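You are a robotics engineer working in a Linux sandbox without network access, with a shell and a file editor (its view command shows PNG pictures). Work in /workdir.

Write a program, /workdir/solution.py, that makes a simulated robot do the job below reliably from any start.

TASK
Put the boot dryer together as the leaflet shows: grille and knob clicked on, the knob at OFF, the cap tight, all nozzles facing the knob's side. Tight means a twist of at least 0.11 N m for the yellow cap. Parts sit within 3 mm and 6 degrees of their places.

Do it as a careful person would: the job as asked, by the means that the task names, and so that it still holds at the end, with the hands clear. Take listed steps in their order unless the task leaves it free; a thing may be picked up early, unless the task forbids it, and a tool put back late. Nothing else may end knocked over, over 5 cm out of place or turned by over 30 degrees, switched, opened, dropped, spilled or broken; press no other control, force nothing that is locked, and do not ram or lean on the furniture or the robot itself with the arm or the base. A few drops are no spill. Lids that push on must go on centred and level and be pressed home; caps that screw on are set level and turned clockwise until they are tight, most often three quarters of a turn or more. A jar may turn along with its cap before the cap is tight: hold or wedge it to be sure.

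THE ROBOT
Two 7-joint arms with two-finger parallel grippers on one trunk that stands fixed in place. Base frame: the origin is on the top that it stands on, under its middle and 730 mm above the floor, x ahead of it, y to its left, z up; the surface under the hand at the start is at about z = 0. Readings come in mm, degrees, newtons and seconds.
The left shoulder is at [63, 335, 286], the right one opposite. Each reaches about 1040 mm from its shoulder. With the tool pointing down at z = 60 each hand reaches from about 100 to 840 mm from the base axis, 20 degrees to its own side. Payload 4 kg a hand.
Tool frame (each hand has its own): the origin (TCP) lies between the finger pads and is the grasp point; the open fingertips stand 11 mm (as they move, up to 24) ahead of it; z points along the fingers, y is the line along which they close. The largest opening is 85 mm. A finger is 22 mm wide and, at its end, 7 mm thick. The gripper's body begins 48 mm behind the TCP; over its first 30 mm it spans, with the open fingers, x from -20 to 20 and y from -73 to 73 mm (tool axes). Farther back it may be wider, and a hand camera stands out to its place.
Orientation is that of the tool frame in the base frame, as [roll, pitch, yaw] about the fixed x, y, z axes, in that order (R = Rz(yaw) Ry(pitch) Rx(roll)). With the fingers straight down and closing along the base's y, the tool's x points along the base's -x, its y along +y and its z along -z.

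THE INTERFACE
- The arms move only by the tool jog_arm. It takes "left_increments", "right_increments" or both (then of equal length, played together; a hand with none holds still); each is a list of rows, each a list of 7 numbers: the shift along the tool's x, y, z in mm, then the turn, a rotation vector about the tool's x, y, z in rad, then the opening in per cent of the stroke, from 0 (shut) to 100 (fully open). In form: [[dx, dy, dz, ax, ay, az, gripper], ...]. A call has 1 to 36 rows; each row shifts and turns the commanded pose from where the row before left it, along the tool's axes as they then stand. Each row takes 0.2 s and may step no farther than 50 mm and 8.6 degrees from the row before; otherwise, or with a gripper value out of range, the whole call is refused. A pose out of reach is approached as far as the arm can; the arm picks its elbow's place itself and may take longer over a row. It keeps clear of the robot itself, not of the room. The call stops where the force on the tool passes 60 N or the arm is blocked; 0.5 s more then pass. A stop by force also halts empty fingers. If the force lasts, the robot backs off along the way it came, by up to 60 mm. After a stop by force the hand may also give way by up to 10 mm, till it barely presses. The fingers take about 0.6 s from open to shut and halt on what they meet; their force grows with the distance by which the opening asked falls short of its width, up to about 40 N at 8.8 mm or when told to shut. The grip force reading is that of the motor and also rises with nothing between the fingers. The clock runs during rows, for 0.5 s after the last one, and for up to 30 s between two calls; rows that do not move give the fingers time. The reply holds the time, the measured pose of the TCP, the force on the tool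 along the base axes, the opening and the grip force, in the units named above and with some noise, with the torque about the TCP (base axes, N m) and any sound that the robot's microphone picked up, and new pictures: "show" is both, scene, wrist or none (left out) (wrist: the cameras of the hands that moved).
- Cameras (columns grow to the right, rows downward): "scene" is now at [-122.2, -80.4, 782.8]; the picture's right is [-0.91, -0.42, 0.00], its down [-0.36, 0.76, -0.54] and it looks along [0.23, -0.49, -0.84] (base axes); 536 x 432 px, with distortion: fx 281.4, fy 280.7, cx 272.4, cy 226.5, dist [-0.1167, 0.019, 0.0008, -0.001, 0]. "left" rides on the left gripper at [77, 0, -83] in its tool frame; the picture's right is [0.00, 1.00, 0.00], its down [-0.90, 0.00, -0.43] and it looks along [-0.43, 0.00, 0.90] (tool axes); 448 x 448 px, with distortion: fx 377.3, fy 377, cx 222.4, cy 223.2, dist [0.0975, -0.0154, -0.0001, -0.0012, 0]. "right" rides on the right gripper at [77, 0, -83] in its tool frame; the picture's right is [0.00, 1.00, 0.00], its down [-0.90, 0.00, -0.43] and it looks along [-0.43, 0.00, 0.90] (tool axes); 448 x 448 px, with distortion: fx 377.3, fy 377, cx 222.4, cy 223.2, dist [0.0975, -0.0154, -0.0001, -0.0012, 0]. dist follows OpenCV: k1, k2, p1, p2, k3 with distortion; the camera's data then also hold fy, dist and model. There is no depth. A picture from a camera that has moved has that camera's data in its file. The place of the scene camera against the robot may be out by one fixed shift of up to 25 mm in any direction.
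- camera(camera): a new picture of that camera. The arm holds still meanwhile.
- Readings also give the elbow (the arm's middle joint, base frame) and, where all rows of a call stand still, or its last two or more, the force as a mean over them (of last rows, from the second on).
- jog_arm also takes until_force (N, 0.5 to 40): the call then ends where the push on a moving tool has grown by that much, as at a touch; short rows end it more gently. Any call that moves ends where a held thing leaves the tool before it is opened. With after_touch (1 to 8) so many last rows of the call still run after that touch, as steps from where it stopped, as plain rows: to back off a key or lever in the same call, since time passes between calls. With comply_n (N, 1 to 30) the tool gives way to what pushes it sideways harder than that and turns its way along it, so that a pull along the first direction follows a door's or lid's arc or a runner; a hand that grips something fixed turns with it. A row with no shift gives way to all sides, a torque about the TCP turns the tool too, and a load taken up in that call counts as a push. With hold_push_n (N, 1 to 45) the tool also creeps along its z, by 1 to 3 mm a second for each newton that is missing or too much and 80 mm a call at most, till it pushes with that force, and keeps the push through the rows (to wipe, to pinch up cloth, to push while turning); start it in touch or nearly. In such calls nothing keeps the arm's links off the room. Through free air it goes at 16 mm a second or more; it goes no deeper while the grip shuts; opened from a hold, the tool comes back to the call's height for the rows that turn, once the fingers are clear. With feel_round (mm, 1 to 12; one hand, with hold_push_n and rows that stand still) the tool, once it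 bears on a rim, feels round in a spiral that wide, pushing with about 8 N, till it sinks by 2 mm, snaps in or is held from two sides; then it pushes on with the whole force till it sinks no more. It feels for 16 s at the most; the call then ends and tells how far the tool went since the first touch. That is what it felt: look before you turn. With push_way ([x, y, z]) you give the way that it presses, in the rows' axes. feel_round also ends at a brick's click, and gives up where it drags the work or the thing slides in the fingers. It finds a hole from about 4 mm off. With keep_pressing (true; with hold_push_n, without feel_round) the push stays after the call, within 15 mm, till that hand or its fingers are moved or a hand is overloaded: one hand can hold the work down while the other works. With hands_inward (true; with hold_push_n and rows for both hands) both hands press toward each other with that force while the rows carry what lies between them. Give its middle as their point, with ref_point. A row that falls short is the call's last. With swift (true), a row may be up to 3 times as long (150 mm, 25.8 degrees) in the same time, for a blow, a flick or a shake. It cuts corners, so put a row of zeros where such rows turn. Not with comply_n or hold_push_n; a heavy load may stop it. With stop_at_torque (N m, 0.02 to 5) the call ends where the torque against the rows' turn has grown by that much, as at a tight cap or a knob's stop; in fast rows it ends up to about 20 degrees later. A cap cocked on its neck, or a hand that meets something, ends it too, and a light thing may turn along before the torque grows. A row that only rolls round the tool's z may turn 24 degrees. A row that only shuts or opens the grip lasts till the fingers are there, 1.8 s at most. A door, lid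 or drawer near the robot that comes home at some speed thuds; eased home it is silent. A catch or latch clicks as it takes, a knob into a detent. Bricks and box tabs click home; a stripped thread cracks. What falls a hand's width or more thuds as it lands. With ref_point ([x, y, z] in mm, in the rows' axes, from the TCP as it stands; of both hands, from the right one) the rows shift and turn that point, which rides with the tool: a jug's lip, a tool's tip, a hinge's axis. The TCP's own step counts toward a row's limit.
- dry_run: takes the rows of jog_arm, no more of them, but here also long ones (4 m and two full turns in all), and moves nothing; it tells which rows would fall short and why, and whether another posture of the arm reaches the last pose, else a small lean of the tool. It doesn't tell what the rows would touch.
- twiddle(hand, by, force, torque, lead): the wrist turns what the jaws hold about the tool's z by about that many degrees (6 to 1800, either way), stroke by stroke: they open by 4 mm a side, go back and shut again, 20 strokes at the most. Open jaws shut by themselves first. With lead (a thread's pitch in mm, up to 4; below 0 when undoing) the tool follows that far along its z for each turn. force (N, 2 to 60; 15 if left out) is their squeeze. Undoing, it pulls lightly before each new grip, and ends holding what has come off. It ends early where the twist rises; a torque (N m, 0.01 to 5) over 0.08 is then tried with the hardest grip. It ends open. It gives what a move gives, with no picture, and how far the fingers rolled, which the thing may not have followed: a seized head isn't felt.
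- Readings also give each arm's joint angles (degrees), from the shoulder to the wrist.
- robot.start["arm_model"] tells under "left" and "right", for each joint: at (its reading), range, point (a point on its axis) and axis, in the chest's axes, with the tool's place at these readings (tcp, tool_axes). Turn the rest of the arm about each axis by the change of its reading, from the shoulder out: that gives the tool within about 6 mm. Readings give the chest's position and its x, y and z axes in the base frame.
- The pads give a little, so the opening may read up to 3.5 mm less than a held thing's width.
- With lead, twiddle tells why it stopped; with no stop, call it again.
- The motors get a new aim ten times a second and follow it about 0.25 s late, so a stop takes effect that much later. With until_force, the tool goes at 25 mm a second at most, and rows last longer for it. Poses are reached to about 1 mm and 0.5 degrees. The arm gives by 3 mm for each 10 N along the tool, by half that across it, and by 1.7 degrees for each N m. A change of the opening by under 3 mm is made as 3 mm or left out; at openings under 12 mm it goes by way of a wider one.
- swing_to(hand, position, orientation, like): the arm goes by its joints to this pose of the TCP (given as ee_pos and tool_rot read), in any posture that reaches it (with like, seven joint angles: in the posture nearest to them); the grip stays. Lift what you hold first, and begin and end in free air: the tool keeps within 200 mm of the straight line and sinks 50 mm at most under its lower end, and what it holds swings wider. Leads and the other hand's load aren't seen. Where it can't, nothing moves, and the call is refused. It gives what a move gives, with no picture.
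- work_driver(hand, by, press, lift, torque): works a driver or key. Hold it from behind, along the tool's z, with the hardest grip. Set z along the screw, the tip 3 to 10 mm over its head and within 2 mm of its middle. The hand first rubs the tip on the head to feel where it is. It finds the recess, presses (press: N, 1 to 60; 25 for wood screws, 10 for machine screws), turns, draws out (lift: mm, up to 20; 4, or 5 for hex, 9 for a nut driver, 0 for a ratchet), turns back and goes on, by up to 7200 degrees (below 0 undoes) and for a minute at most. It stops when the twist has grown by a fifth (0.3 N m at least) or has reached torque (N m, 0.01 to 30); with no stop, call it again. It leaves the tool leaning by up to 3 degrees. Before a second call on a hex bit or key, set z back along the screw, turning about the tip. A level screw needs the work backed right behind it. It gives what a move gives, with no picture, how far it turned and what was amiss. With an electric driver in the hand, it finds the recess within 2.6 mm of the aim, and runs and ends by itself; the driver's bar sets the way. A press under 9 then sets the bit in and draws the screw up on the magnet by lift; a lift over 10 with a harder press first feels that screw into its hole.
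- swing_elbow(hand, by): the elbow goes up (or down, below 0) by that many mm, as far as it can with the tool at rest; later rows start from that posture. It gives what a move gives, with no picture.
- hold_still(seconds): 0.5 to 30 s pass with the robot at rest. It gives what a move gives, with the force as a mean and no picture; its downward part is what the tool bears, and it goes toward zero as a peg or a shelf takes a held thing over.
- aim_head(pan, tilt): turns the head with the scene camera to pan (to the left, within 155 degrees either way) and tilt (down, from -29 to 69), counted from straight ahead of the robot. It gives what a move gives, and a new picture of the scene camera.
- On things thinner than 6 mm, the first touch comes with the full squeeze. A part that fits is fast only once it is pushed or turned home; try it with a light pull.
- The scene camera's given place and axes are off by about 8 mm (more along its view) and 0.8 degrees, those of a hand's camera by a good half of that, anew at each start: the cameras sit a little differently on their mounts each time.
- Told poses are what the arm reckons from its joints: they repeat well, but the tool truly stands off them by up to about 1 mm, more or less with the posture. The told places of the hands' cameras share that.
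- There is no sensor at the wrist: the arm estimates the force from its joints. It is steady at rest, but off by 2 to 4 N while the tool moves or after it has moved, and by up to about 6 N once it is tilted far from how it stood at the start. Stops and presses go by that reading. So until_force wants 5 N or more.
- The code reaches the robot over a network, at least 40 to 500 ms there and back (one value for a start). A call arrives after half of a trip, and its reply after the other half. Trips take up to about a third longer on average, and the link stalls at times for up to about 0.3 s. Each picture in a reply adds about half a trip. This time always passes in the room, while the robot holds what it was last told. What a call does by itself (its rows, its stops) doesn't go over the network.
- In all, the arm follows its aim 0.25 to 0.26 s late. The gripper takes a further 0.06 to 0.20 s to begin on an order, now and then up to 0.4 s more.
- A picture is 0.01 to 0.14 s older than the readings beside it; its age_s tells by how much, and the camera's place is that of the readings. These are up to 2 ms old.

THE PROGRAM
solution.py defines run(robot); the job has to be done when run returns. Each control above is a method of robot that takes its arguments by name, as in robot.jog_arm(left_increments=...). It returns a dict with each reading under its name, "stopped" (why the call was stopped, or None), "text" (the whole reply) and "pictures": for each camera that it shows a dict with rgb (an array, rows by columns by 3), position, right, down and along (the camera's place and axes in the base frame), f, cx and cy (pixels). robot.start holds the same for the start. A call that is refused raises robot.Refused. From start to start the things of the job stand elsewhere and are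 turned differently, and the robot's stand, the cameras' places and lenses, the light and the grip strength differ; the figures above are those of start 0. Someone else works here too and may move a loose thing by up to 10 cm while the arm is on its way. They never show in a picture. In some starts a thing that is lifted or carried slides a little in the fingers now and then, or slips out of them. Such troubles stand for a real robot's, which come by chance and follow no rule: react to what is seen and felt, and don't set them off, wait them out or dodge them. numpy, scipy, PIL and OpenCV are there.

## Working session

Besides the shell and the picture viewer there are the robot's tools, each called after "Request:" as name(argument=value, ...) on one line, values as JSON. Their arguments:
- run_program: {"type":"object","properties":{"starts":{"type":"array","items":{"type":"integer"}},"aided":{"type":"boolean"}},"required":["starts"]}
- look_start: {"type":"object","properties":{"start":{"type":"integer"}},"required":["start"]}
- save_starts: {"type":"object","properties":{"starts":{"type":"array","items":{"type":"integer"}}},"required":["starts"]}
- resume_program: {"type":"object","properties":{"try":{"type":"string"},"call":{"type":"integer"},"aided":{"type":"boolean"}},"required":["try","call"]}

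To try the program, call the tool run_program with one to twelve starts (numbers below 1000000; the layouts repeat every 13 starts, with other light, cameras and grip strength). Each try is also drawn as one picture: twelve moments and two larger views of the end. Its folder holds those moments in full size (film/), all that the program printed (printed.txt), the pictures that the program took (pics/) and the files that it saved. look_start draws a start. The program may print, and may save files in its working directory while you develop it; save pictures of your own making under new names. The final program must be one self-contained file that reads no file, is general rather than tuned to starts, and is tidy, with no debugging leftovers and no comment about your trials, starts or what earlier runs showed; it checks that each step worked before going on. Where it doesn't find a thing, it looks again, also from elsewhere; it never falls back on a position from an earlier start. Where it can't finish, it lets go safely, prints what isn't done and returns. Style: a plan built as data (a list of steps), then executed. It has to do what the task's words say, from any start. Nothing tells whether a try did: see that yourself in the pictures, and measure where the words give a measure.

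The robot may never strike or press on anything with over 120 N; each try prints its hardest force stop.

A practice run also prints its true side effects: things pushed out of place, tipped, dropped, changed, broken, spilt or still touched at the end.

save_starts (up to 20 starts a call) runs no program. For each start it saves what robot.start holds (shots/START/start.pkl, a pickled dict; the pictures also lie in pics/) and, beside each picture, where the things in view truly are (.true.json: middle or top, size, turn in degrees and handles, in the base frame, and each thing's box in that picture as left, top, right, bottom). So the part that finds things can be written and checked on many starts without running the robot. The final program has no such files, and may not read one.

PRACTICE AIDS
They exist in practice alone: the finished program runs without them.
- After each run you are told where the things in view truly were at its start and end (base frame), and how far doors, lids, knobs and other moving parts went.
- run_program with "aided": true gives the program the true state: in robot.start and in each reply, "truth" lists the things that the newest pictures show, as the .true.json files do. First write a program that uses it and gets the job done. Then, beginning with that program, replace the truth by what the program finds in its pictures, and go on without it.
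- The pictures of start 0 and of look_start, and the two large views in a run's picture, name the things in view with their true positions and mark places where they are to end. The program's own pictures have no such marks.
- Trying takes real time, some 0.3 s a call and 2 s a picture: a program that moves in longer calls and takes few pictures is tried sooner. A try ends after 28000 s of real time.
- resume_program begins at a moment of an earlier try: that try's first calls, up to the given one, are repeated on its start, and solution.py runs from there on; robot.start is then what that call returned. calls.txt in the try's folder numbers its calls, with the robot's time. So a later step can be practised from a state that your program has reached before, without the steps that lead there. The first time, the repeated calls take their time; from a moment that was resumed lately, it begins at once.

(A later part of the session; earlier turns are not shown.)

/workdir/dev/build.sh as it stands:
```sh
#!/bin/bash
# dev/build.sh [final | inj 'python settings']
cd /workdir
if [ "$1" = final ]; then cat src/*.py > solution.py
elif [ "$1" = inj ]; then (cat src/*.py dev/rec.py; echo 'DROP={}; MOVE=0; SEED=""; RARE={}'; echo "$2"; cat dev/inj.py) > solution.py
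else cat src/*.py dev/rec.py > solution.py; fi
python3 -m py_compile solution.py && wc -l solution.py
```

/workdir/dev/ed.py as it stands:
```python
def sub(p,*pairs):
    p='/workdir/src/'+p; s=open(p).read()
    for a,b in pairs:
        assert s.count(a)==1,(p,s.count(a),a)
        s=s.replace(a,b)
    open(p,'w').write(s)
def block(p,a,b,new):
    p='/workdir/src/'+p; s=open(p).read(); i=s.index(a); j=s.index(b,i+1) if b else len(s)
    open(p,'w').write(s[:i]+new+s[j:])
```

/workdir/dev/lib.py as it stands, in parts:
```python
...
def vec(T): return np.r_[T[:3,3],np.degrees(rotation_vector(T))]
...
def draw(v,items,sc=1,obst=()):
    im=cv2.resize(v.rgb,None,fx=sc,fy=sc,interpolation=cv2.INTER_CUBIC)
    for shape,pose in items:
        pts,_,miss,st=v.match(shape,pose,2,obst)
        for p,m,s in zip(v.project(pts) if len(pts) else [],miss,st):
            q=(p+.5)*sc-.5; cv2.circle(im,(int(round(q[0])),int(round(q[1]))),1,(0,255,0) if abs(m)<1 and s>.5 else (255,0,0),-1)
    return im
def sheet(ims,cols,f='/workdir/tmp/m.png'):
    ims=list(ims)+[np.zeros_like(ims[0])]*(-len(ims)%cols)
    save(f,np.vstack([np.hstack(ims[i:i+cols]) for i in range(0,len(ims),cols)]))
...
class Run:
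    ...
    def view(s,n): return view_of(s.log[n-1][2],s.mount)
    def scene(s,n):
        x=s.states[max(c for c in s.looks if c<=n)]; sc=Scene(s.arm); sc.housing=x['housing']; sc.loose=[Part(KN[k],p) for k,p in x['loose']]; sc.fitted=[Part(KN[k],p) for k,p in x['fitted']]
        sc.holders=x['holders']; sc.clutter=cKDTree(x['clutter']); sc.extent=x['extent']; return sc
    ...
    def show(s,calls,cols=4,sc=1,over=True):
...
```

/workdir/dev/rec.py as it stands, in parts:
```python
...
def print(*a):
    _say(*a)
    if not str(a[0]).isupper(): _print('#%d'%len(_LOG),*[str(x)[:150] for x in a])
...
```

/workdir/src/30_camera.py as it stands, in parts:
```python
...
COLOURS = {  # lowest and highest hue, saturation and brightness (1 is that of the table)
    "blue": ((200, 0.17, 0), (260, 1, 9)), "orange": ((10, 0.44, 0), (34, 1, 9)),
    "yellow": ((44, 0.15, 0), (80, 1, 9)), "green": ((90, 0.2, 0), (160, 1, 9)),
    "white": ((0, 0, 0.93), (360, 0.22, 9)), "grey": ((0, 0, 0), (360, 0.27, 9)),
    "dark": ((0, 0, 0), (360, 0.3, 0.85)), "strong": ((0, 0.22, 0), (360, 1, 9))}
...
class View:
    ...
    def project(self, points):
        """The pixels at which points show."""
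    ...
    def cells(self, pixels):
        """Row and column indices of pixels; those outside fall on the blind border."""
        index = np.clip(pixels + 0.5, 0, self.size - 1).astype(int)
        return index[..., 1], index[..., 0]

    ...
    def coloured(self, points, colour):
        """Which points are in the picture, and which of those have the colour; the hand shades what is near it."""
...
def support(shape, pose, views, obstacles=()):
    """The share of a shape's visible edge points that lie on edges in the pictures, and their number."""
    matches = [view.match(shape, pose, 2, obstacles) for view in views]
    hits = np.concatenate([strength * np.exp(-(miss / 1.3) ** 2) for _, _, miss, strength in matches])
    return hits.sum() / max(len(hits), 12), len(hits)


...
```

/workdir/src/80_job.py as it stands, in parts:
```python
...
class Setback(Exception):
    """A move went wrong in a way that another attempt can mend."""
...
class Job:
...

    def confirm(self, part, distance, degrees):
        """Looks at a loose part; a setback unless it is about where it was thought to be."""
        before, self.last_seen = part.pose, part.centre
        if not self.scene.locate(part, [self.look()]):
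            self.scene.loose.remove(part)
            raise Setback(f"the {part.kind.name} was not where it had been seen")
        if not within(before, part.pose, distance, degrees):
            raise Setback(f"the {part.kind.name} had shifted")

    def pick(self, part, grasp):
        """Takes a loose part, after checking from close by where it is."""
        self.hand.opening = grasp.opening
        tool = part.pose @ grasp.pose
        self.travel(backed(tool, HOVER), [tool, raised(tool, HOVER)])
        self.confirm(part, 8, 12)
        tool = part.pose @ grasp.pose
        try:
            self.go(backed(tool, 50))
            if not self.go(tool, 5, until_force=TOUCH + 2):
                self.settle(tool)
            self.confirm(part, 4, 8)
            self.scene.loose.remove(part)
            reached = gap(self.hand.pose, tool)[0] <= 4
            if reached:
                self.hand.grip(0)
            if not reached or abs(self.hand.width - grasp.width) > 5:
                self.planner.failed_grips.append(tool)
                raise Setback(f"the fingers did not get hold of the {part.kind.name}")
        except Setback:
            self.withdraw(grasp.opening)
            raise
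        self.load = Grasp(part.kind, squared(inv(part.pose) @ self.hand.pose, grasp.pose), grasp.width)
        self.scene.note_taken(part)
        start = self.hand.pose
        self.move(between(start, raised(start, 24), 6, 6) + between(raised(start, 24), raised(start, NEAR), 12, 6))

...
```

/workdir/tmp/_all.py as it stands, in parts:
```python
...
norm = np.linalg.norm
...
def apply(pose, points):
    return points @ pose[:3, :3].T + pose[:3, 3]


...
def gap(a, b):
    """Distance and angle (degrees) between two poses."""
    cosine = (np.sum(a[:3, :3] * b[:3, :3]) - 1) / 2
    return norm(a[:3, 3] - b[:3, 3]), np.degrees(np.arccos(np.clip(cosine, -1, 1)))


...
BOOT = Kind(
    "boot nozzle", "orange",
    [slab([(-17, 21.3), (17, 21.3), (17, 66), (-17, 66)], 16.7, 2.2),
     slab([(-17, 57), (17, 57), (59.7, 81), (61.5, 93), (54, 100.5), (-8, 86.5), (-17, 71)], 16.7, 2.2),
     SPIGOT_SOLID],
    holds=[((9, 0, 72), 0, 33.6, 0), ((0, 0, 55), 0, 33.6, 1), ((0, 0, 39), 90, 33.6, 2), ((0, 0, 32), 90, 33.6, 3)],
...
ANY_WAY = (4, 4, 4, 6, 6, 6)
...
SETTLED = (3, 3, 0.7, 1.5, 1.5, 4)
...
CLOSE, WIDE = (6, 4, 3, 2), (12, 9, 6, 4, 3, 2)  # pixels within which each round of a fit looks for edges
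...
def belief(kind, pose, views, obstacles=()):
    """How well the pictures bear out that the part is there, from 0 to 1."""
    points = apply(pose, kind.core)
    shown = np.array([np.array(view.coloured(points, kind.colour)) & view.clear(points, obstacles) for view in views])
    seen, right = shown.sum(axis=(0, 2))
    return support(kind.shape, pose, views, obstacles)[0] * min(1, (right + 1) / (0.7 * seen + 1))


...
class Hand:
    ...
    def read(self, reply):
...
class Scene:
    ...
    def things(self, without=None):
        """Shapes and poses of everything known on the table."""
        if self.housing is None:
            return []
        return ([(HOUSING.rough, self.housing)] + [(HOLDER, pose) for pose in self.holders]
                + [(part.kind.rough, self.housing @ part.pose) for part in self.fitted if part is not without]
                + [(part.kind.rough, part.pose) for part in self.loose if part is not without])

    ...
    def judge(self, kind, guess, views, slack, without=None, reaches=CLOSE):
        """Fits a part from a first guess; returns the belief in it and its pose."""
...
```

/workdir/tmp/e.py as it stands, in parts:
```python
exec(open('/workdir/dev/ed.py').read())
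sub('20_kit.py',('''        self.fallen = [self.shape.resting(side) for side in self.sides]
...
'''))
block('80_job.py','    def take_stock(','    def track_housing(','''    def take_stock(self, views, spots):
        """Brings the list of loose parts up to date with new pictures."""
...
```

Request:
resume_program(try="029_start2", call=558)

```text
start 2: the program ran to its end; ended at 1504 s after 95 calls; force stops 0; side effects: none; picture: runs/038_start2/film.png
truly, at the start (base frame, mm): fan housing middle [213.0, -571.0, 38.0], turned 86.0 degrees; air duct middle [285.0, -939.0, 51.0], turned 107.0 degrees; air duct middle [209.0, -962.0, 51.0], turned 107.0 degrees; air duct middle [264.0, -870.0, 51.0], turned 107.0 degrees; air duct middle [188.0, -893.0, 51.0], turned 107.0 degrees; air duct middle [244.0, -801.0, 51.0], turned 107.0 degrees; air duct middle [167.0, -824.0, 51.0], turned 107.0 degrees; orange boot nozzle middle [227.0, -356.0, 56.0], turned 97.0 degrees; blue shoe nozzle middle [195.0, -291.0, 59.0], turned 97.0 degrees; orange boot nozzle middle [209.0, -221.0, 56.0], turned 97.0 degrees; blue shoe nozzle middle [178.0, -156.0, 59.0], turned 97.0 degrees; white filter middle [377.0, -871.0, 8.0], turned 84.0 degrees; green scent capsule middle [422.0, -453.0, 21.0], turned 102.0 degrees; blue grille middle [378.0, -775.0, 12.0], turned 84.0 degrees; yellow cap middle [332.0, -325.0, 13.0], turned 99.0 degrees; timer knob middle [366.0, -200.0, 9.0], turned 167.0 degrees
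truly, at the end (base frame, mm): fan housing middle [213.0, -571.0, 38.0], turned 86.0 degrees; air duct middle [177.0, -443.0, 160.0], turned 176.0 degrees; air duct middle [158.0, -692.0, 160.0], turned 176.0 degrees; air duct middle [164.0, -613.0, 90.0], turned 86.0 degrees; air duct middle [159.0, -692.0, 90.0], turned 86.0 degrees; air duct middle [177.0, -443.0, 90.0], turned 175.0 degrees; air duct middle [172.0, -523.0, 90.0], turned 86.0 degrees; orange boot nozzle middle [181.0, -693.0, 235.0], turned 85.0 degrees; blue shoe nozzle middle [164.0, -612.0, 168.0], turned 86.0 degrees; orange boot nozzle middle [277.0, -347.0, 29.0], turned 12.0 degrees; blue shoe nozzle middle [172.0, -523.0, 168.0], turned 86.0 degrees; blue grille middle [244.0, -664.0, 71.0], turned 86.0 degrees; timer knob middle [258.0, -469.0, 75.0], turned 86.0 degrees; red side board middle [390.0, 70.0, 43.0], turned 90.0 degrees; nozzle holder middle [191.0, -257.0, 13.0], turned 97.0 degrees; red side board middle [336.0, 70.0, 43.0], turned 90.0 degrees
#12 Trying again to plug a boot nozzle onto column 4: the boot nozzle had to be slid to where it can be gripped.
#23 Trying again to plug a boot nozzle onto column 4: the boot nozzle was not where it had been seen.
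#34 Trying again to plug a boot nozzle onto column 4: the boot nozzle was not where it had been seen.
#45 Trying again to plug a boot nozzle onto column 4: the boot nozzle was not where it had been seen.
#56 Trying again to plug a boot nozzle onto column 4: the boot nozzle was not where it had been seen.
#67 Trying again to plug a boot nozzle onto column 4: the boot nozzle was not where it had been seen.
#78 Trying again to plug a boot nozzle onto column 4: the boot nozzle had shifted.
#80 Trying again to plug a boot nozzle onto column 4: the boot nozzle had shifted.
#82 Trying again to plug a boot nozzle onto column 4: the boot nozzle was not where it had been seen.
#93 Trying again to plug a boot nozzle onto column 4: the boot nozzle was not where it had been seen.
#93 Could not plug a boot nozzle onto column 4: it did not work after several attempts.
#95 Not done: plug a boot nozzle onto column 4.
cpu 51 MB 153
```

```bash
cd /workdir && cat > tmp/t.py <<'E'
exec(open('/workdir/dev/lib.py').read())
R=Run('038_start2')
for n in R.looks:
    st=R.states[n]; print(n,[vec(p) for k,p in st['loose']])
R.show([n for n in R.looks if n>12][:4]+[n for n in R.looks if n>68][:8],4)
E
python3 tmp/t.py
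```

```text
3 []
5 []
7 []
15 []
17 []
19 []
23 [array([ 242.89, -390.63,   41.28,   67.61,  102.15,   79.19])]
26 []
28 []
30 []
34 [array([ 243.24, -390.3 ,   42.59,   67.04,  102.94,   78.01])]
37 []
39 []
41 []
45 [array([ 243.28, -390.33,   41.79,   66.79,  102.43,   78.6 ])]
48 []
50 []
52 []
56 [array([ 243.24, -390.43,   42.02,   66.34,  102.78,   77.97])]
59 []
61 []
63 []
67 [array([ 243.19, -390.32,   42.28,   67.57,  102.73,   78.37])]
70 []
72 []
74 []
78 [array([ 243.33, -390.5 ,   42.18,   66.19,  102.85,   77.93])]
80 [array([ 300.61, -313.69,   42.08,   80.84,  -83.09,  -62.02])]
82 [array([ 243.13, -388.88,   43.3 ,   63.5 ,  105.41,   74.78])]
85 []
87 []
89 []
93 [array([ 243.24, -390.33,   42.54,   67.44,  102.78,   78.27])]
```

View /workdir/tmp/m.png

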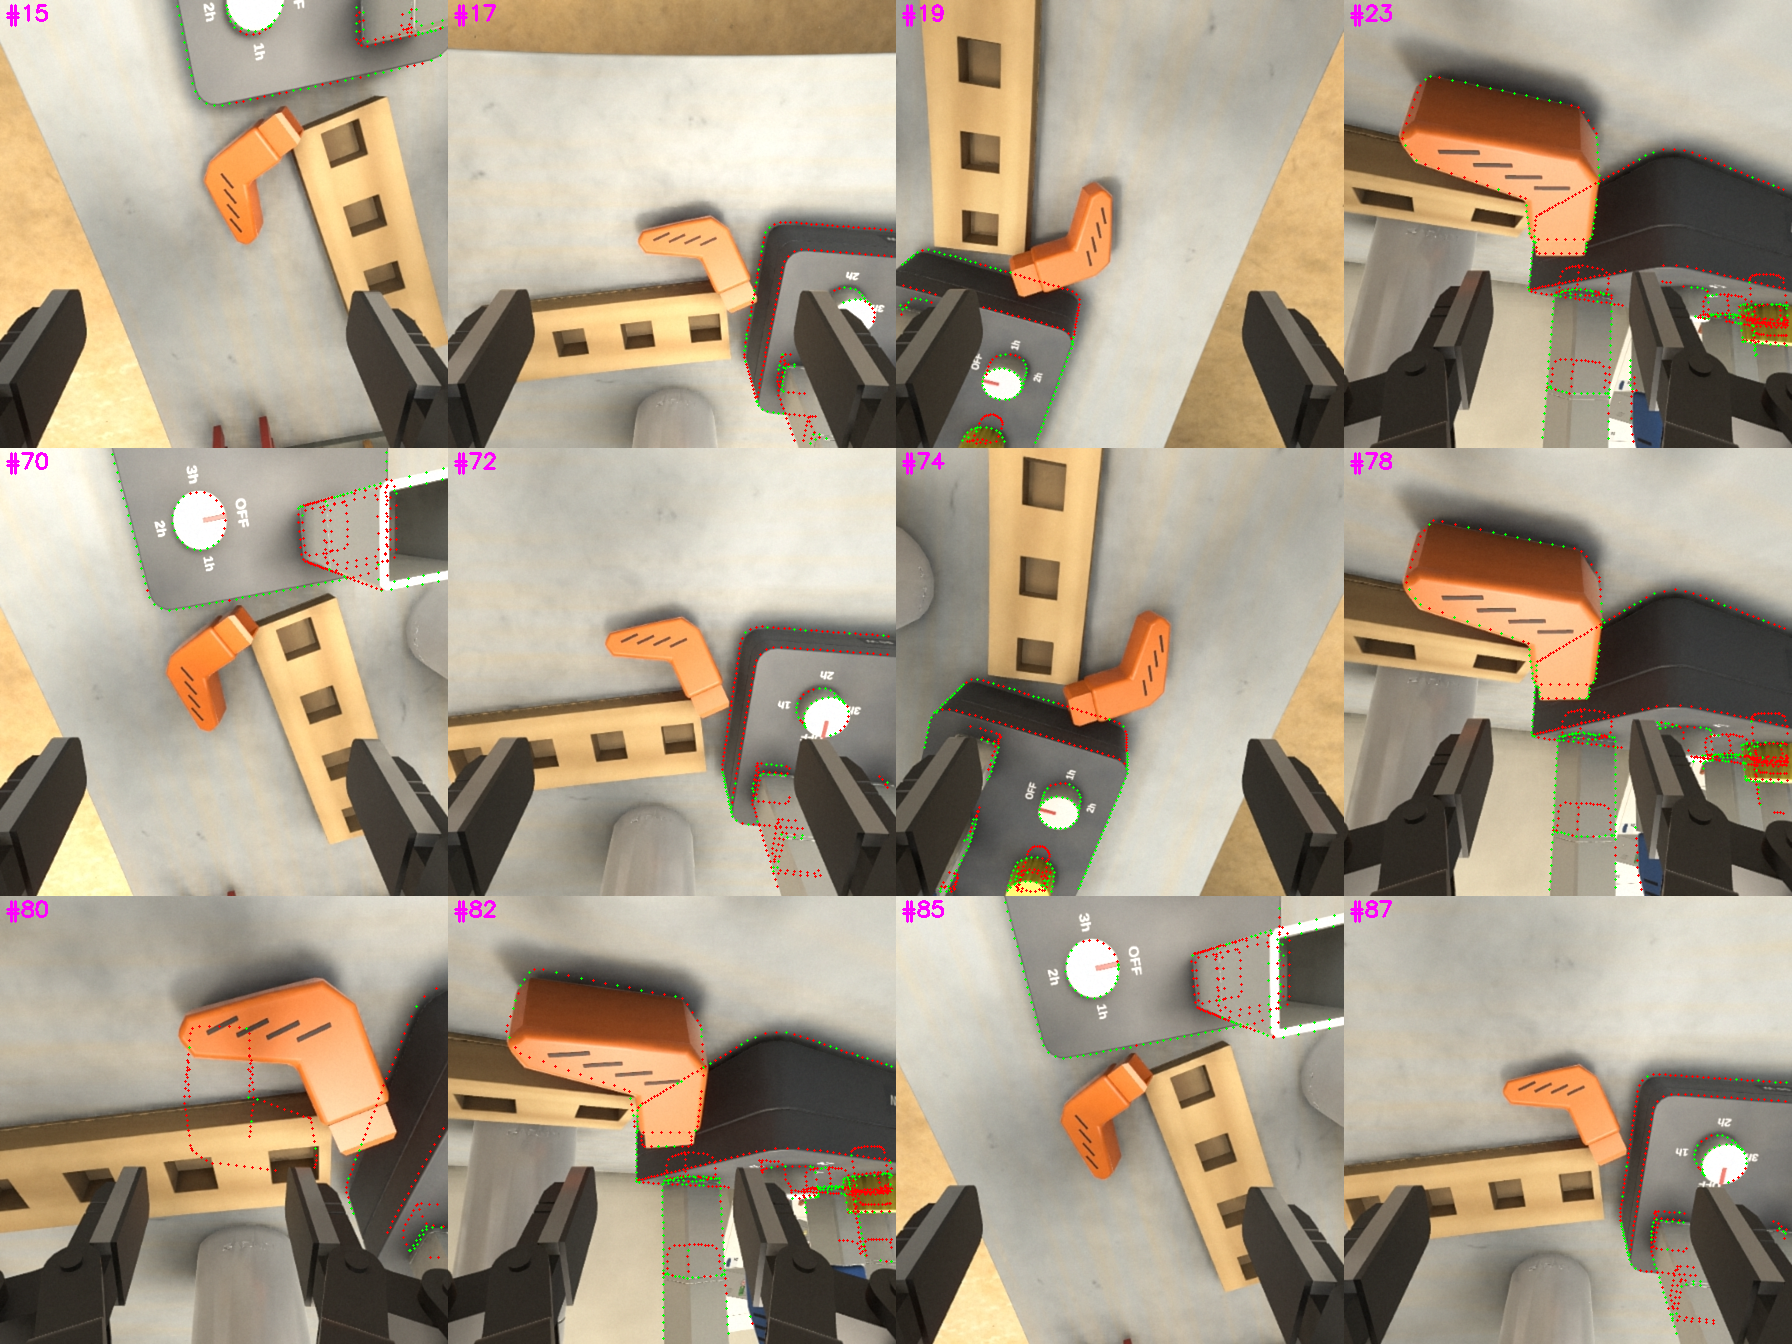

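```bash
cd /workdir && sed -n 1,21p src/30_camera.py; sed -n 75,160p src/30_camera.py; cat > tmp/t.py <<'E'
exec(open('/workdir/dev/lib.py').read())
R=Run('038_start2')
ims=[]
for n in (23,34,78):
    sc=R.scene(n); part=sc.loose[0]; v=R.view(n); ob=sc.things(part)
    print(n,'as is',support(BOOT.shape,part.pose,[v],ob),belief(BOOT,part.pose,[v],ob),support(BOOT.shape,part.pose,[v]))
    for sl,re in ((SETTLED,WIDE),(SETTLED,CLOSE),(ANY_WAY,WIDE)):
        s,p=sc.judge(BOOT,part.pose,[v],sl,part,re); print('   ',round(s,2),support(BOOT.shape,p,[v],ob),gap(p,part.pose))
    pts=apply(part.pose,BOOT.core); print(v.coloured(pts,'orange'),v.hsv[v.cells(v.project(pts))])
    ims.append(draw(v,[(BOOT.shape,part.pose)],3,ob)[150:900,100:850])
sheet(ims[:2],2)
E
python3 tmp/t.py
```

```text
# ---------------------------------------------------------------- pictures

COLOURS = {  # lowest and highest hue, saturation and brightness (1 is that of the table)
    "blue": ((200, 0.17, 0), (260, 1, 9)), "orange": ((10, 0.44, 0), (34, 1, 9)),
    "yellow": ((44, 0.15, 0), (80, 1, 9)), "green": ((90, 0.2, 0), (160, 1, 9)),
    "white": ((0, 0, 0.93), (360, 0.22, 9)), "grey": ((0, 0, 0), (360, 0.27, 9)),
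    "dark": ((0, 0, 0), (360, 0.3, 0.85)), "strong": ((0, 0.22, 0), (360, 1, 9))}
DIRECTIONS = 8


def balanced_hsv(rgb):
    """Hue, saturation and brightness, with the picture's greys made neutral and the table's brightness 1."""
    smooth = cv2.GaussianBlur(rgb, (0, 0), 1).astype(np.float32) + 1
    pixels = smooth[::3, ::3].reshape(-1, 3)
    saturation = 1 - pixels.min(1) / pixels.max(1)
    greys = pixels[saturation <= max(0.25, np.percentile(saturation, 10))]
    tint = np.median(greys / greys.max(1, keepdims=True), axis=0)
    return cv2.cvtColor(smooth / tint / np.float32(np.percentile(greys.max(1), 70)), cv2.COLOR_RGB2HSV)


            if near.any():
                back = inv(pose)
                seen[near] = ~shape.hides(apply(back, points[near]), apply(back, self.eye), 1.0)
        return seen

    def coloured(self, points, colour):
        """Which points are in the picture, and which of those have the colour; the hand shades what is near it."""
        cells = self.cells(self.project(points))
        low, high = COLOURS[colour]
        hsv, seen = self.hsv[cells].astype(np.float32), ~self.blind[cells]
        light = np.clip(norm(points - self.tool[:3, 3], axis=-1) / 220, 0.4, 1)
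        bright = hsv[..., 2] >= low[2] * light
        return seen, seen & bright & np.all(hsv[..., :2] >= low[:2], -1) & np.all(hsv <= high, -1)

    def edge_maps(self, radius):
        """For each direction, a map (0 to 255) of how near, within `radius` pixels, an edge runs that way."""
        if radius not in self.maps:
            smooth = cv2.GaussianBlur(self.image, (0, 0), 0.9)
            dx, dy = (cv2.Sobel(smooth, cv2.CV_32F, *order, scale=1 / 8) for order in ((1, 0), (0, 1)))
            strength = np.clip((np.sqrt((dx * dx + dy * dy).sum(2)) - 0.1) / 0.2, 0, 1)
            across = 0.5 * np.arctan2(2 * (dx * dy).sum(2), (dx * dx - dy * dy).sum(2))
            disc = cv2.getStructuringElement(cv2.MORPH_ELLIPSE, (2 * radius - 1,) * 2)
            maps = ((255 * strength * np.sin(across - np.pi * index / DIRECTIONS) ** 12).astype(np.uint8)
                    for index in range(DIRECTIONS))
            self.maps[radius] = np.array([
                cv2.GaussianBlur(cv2.dilate(cv2.blur(layer, (2, 2)), disc), (0, 0), radius / 2) for layer in maps])
        return self.maps[radius]

    def nearest_edges(self, pixels, directions, reach):
        """Signed distance to the best edge across each direction, and that edge's strength."""
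        normals = np.c_[-directions[:, 1], directions[:, 0]]
        steps = np.arange(-reach - 2, reach + 2.01, 0.5)
        grid = (pixels[:, None, None] + steps[:, None, None] * normals[:, None, None]
                + np.array([-1.5, 0, 1.5])[:, None] * directions[:, None, None])
        grid = grid.astype(np.float32).reshape(len(pixels), -1, 2)
        profile = cv2.remap(self.image, grid, None, cv2.INTER_LINEAR, borderMode=cv2.BORDER_REPLICATE)
        profile = profile.reshape(len(pixels), len(steps), 3, 3).mean(2)
        slope = 2 * norm(gaussian_filter1d(profile, 1.3, axis=1, order=1), axis=2)
        middle, offsets = slope[:, 1:-1], steps[1:-1]
        peaks = (middle >= slope[:, :-2]) & (middle > slope[:, 2:]) & (np.abs(offsets) <= reach)
        merit = peaks * middle / (middle + 0.5) * np.exp(-(offsets / reach) ** 2)
        best, rows = merit.argmax(1) + 1, np.arange(len(pixels))
        before, top, after = (slope[rows, best + k] for k in (-1, 0, 1))
        fine = 0.25 * (before - after) / np.minimum(before - 2 * top + after, -1e-9)
        found = merit.max(1) > 0
        return np.where(found, steps[best] + fine, reach), found * np.clip((top - 0.12) / 0.25, 0, 1)

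    def match(self, shape, pose, reach, obstacles=()):
        """Visible edge points of a shape, with the pixel gradient, miss and strength of each."""
        eye = apply(inv(pose), self.eye)
        index = np.flatnonzero(shape.showing(eye))
        index = index[~shape.hides(shape.points[index], eye)]
        index = index[self.clear(apply(pose, shape.points[index]), obstacles)]
        points = apply(pose, shape.points[index])
        if not len(points):
            return points, points, np.zeros(0), np.zeros(0)
        pixels = self.project(points)
        slopes = self.project(points[:, None] + np.eye(3)) - pixels[:, None]
        directions = np.einsum("nk,nkp->np", shape.tangents[index] @ pose[:3, :3].T, slopes)
        directions /= norm(directions, axis=1, keepdims=True) + 1e-9
        gradient = slopes[..., 1] * directions[:, :1] - slopes[..., 0] * directions[:, 1:]
        return (points, gradient, *self.nearest_edges(pixels, directions, reach))


def leverage(points, gradient, axes):
    """Pixels by which edge points move per mm and degree of a nudge in the frame `axes`."""
    torque = np.cross(points - axes[:3, 3], gradient)
    return np.c_[gradient @ axes[:3, :3], np.radians(torque) @ axes[:3, :3]]


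def robust_step(jacobian, miss, strength, slack, travelled, reach):
    """Least squares step that discounts outliers; `slack` is the prior spread of each unknown."""
    step, stiffness = np.zeros(len(slack)), 0.3 / np.maximum(slack, 1e-4) ** 2
    for scale in np.geomspace(reach, 0.25 * reach, 5):
        weighted = jacobian.T * strength / (1 + ((miss - jacobian @ step) / scale) ** 2) ** 2
        step = np.linalg.solve(weighted @ jacobian + np.diag(stiffness), weighted @ miss - stiffness * travelled)
    return step


def support(shape, pose, views, obstacles=()):
    """The share of a shape's visible edge points that lie on edges in the pictures, and their number."""
    matches = [view.match(shape, pose, 2, obstacles) for view in views]
    hits = np.concatenate([strength * np.exp(-(miss / 1.3) ** 2) for _, _, miss, strength in matches])
    return hits.sum() / max(len(hits), 12), len(hits)


23 as is (np.float64(0.4867568491988929), 81) 0.22125311327222405 (np.float64(0.4867568491988929), 81)
    0.37 (np.float64(0.8201291581197893), 81) (np.float64(2.254898836986637), np.float64(0.6545810336486764))
    0.37 (np.float64(0.8201444646862013), 81) (np.float64(2.253494807823503), np.float64(0.6509738707321988))
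    0.38 (np.float64(0.8250399873976663), 81) (np.float64(2.3985411402372248), np.float64(0.861281657331806))
(array([ True,  True,  True,  True,  True,  True,  True,  True]), array([False, False, False, False,  True,  True, False, False])) [[21.89  0.27  0.87]
 [25.8   0.33  1.32]
 [26.19  0.39  1.34]
 [25.44  0.33  1.34]
 [21.    0.74  0.65]
 [21.75  0.73  1.08]
 [26.12  0.37  1.34]
 [26.06  0.38  1.33]]
34 as is (np.float64(0.6050707719601256), 81) 0.2750321690727844 (np.float64(0.6050707719601256), 81)
    0.37 (np.float64(0.8080751623854686), 81) (np.float64(0.9501841308132646), np.float64(1.26682642116618))
    0.37 (np.float64(0.8080568296505938), 81) (np.float64(0.953533104735973), np.float64(1.267005213658148))
    0.37 (np.float64(0.8136747086990965), 81) (np.float64(1.0793374119384165), np.float64(1.6066650828767102))
(array([ True,  True,  True,  True,  True,  True,  True,  True]), array([False, False, False, False,  True,  True, False, False])) [[26.31  0.29  1.13]
 [27.94  0.35  1.32]
 [25.69  0.38  1.31]
 [27.84  0.32  1.32]
 [20.98  0.74  0.67]
 [21.8   0.67  1.2 ]
 [27.64  0.35  1.32]
 [26.84  0.37  1.31]]
78 as is (np.float64(0.5407401910683859), 81) 0.24579099594017542 (np.float64(0.5407401910683859), 81)
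    0.37 (np.float64(0.8223665831770669), 81) (np.float64(1.3882957836480148), np.float64(1.6971882224059822))
    0.38 (np.float64(0.8282526467162747), 81) (np.float64(1.481820039322265), np.float64(2.0710617631012576))
    0.37 (np.float64(0.8235840234197768), 81) (np.float64(1.6766848016979752), np.float64(2.6904111281287113))
(array([ True,  True,  True,  True,  True,  True,  True,  True]), array([False, False, False, False,  True,  True, False, False])) [[25.14  0.3   1.17]
 [27.08  0.34  1.31]
 [27.08  0.36  1.31]
 [27.25  0.31  1.3 ]
 [20.77  0.75  0.66]
 [21.38  0.69  1.14]
 [27.23  0.35  1.3 ]
 [26.81  0.37  1.31]]
```

View /workdir/tmp/m.png

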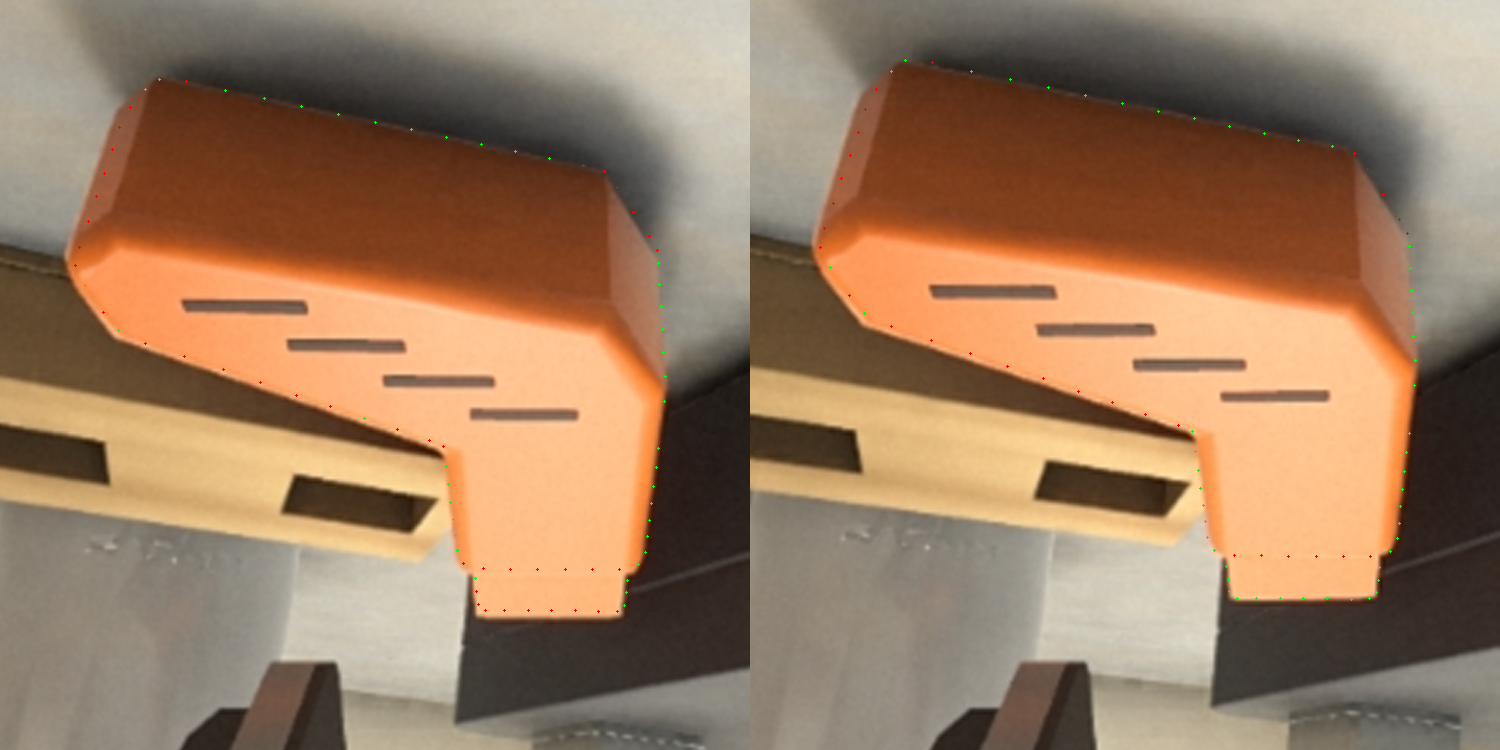

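```bash
cd /workdir && grep -n "COLOURS" src/*.py dev/*.py; cat > tmp/t2.py <<'E'
exec(open('/workdir/dev/ed.py').read())
sub('30_camera.py',('''DIRECTIONS = 8
''','''IN_GLARE = {"orange": ((10, 0.25, 1.1), (30, 1, 9))}
DIRECTIONS = 8
'''))
block('30_camera.py','''        low, high = COLOURS[colour]''','''    def edge_maps''','''        hsv, seen = self.hsv[cells].astype(np.float32), ~self.blind[cells]
        light = np.clip(norm(points - self.tool[:3, 3], axis=-1) / 220, 0.4, 1)
        low, high = COLOURS[colour]
        right = (hsv[..., 2] >= low[2] * light) & np.all(hsv[..., :2] >= low[:2], -1) & np.all(hsv <= high, -1)
        if colour in IN_GLARE:
            low, high = IN_GLARE[colour]
            right |= np.all((low <= hsv) & (hsv <= high), -1)
        return seen, seen & right

''')
sub('80_job.py',('''    def confirm(self, part, distance, degrees):
        """Looks at a loose part; a setback unless it is about where it was thought to be."""''','''    def confirm(self, part, grasp, distance, degrees):
        """Looks at a part that is about to be gripped; a setback unless it is about where it was thought to be."""'''),
('''            self.scene.loose.remove(part)
            raise Setback(f"the {part.kind.name} was not where''','''            self.scene.loose.remove(part)
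            self.planner.failed_grips.append(before @ grasp.pose)
            raise Setback(f"the {part.kind.name} was not where'''),
('self.confirm(part, 8, 12)','self.confirm(part, grasp, 8, 12)'),('self.confirm(part, 4, 8)','self.confirm(part, grasp, 4, 8)'))
E
python3 tmp/t2.py; python3 tmp/t.py | grep -v "^ \[" ; python3 dev/resume.py 029_start2 558 "boot nozzle onto column 4" 196 -437 1
```

```text
src/30_camera.py:4:COLOURS = {  # lowest and highest hue, saturation and brightness (1 is that of the table)
src/30_camera.py:83:        low, high = COLOURS[colour]
23 as is (np.float64(0.4867568491988929), 81) 0.4867568491988929 (np.float64(0.4867568491988929), 81)
    0.82 (np.float64(0.8201291581197893), 81) (np.float64(2.254898836986637), np.float64(0.6545810336486764))
    0.82 (np.float64(0.8201444646862013), 81) (np.float64(2.253494807823503), np.float64(0.6509738707321988))
    0.83 (np.float64(0.8250399873976663), 81) (np.float64(2.3985411402372248), np.float64(0.861281657331806))
(array([ True,  True,  True,  True,  True,  True,  True,  True]), array([False,  True,  True,  True,  True,  True,  True,  True])) [[21.89  0.27  0.87]
34 as is (np.float64(0.6050707719601256), 81) 0.6050707719601256 (np.float64(0.6050707719601256), 81)
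    0.81 (np.float64(0.8080751623854686), 81) (np.float64(0.9501841308132646), np.float64(1.26682642116618))
    0.81 (np.float64(0.8080568296505938), 81) (np.float64(0.953533104735973), np.float64(1.267005213658148))
    0.81 (np.float64(0.8136747086990965), 81) (np.float64(1.0793374119384165), np.float64(1.6066650828767102))
(array([ True,  True,  True,  True,  True,  True,  True,  True]), array([ True,  True,  True,  True,  True,  True,  True,  True])) [[26.31  0.29  1.13]
78 as is (np.float64(0.5407401910683859), 81) 0.5407401910683859 (np.float64(0.5407401910683859), 81)
    0.82 (np.float64(0.8223665831770669), 81) (np.float64(1.3882957836480148), np.float64(1.6971882224059822))
    0.83 (np.float64(0.8282526467162747), 81) (np.float64(1.481820039322265), np.float64(2.0710617631012576))
    0.82 (np.float64(0.8235840234197768), 81) (np.float64(1.6766848016979752), np.float64(2.6904111281287113))
(array([ True,  True,  True,  True,  True,  True,  True,  True]), array([ True,  True,  True,  True,  True,  True,  True,  True])) [[25.14  0.3   1.17]
2001 solution.py
```

Request:
resume_program(try="029_start2", call=558)

```text
start 2: the program ran to its end; ended at 1397 s after 76 calls; force stops 0; side effects: none; picture: runs/039_start2/film.png
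truly, at the start (base frame, mm): fan housing middle [213.0, -571.0, 38.0], turned 86.0 degrees; air duct middle [285.0, -939.0, 51.0], turned 107.0 degrees; air duct middle [209.0, -962.0, 51.0], turned 107.0 degrees; air duct middle [264.0, -870.0, 51.0], turned 107.0 degrees; air duct middle [188.0, -893.0, 51.0], turned 107.0 degrees; air duct middle [244.0, -801.0, 51.0], turned 107.0 degrees; air duct middle [167.0, -824.0, 51.0], turned 107.0 degrees; orange boot nozzle middle [227.0, -356.0, 56.0], turned 97.0 degrees; blue shoe nozzle middle [195.0, -291.0, 59.0], turned 97.0 degrees; orange boot nozzle middle [209.0, -221.0, 56.0], turned 97.0 degrees; blue shoe nozzle middle [178.0, -156.0, 59.0], turned 97.0 degrees; white filter middle [377.0, -871.0, 8.0], turned 84.0 degrees; green scent capsule middle [422.0, -453.0, 21.0], turned 102.0 degrees; blue grille middle [378.0, -775.0, 12.0], turned 84.0 degrees; yellow cap middle [332.0, -325.0, 13.0], turned 99.0 degrees; timer knob middle [366.0, -200.0, 9.0], turned 167.0 degrees
truly, at the end (base frame, mm): fan housing middle [213.0, -571.0, 38.0], turned 86.0 degrees; air duct middle [178.0, -444.0, 160.0], turned 176.0 degrees; air duct middle [158.0, -692.0, 160.0], turned 176.0 degrees; air duct middle [164.0, -613.0, 90.0], turned 86.0 degrees; air duct middle [159.0, -692.0, 90.0], turned 86.0 degrees; air duct middle [178.0, -444.0, 90.0], turned 176.0 degrees; air duct middle [172.0, -523.0, 90.0], turned 86.0 degrees; orange boot nozzle middle [181.0, -693.0, 235.0], turned 85.0 degrees; blue shoe nozzle middle [164.0, -612.0, 168.0], turned 86.0 degrees; orange boot nozzle middle [201.0, -445.0, 235.0], turned 86.0 degrees; blue shoe nozzle middle [172.0, -523.0, 168.0], turned 86.0 degrees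; blue grille middle [244.0, -664.0, 71.0], turned 86.0 degrees; yellow cap middle [252.0, -559.0, 78.0], turned 51.0 degrees; timer knob middle [258.0, -469.0, 75.0], turned 86.0 degrees; red side board middle [390.0, 70.0, 43.0], turned 90.0 degrees; red side board middle [336.0, 70.0, 43.0], turned 90.0 degrees
#12 Trying again to plug a boot nozzle onto column 4: the boot nozzle had to be slid to where it can be gripped.
#76 The boot dryer is put together.
cpu 27 MB 199
```

```bash
cd /workdir; cp -r src tmp/src_040; dev/build.sh final; awk 'length>120{print FILENAME": "FNR}' solution.py; python3 -m pyflakes solution.py 2>&1 | head; python3 - <<'E'
import ast,re
s=open('/workdir/solution.py').read(); t=ast.parse(s)
names=[n.name for n in ast.walk(t) if isinstance(n,(ast.FunctionDef,ast.ClassDef))]+[x.id for n in t.body if isinstance(n,ast.Assign) for tt in n.targets for x in ast.walk(tt) if isinstance(x,ast.Name)]
print([n for n in names if len(re.findall(r'\b%s\b'%n,s))<2])
E
cp solution.py tmp/sol_040.py
```

```text
1930 solution.py
python3.13: No module named pyflakes
['__post_init__']
```

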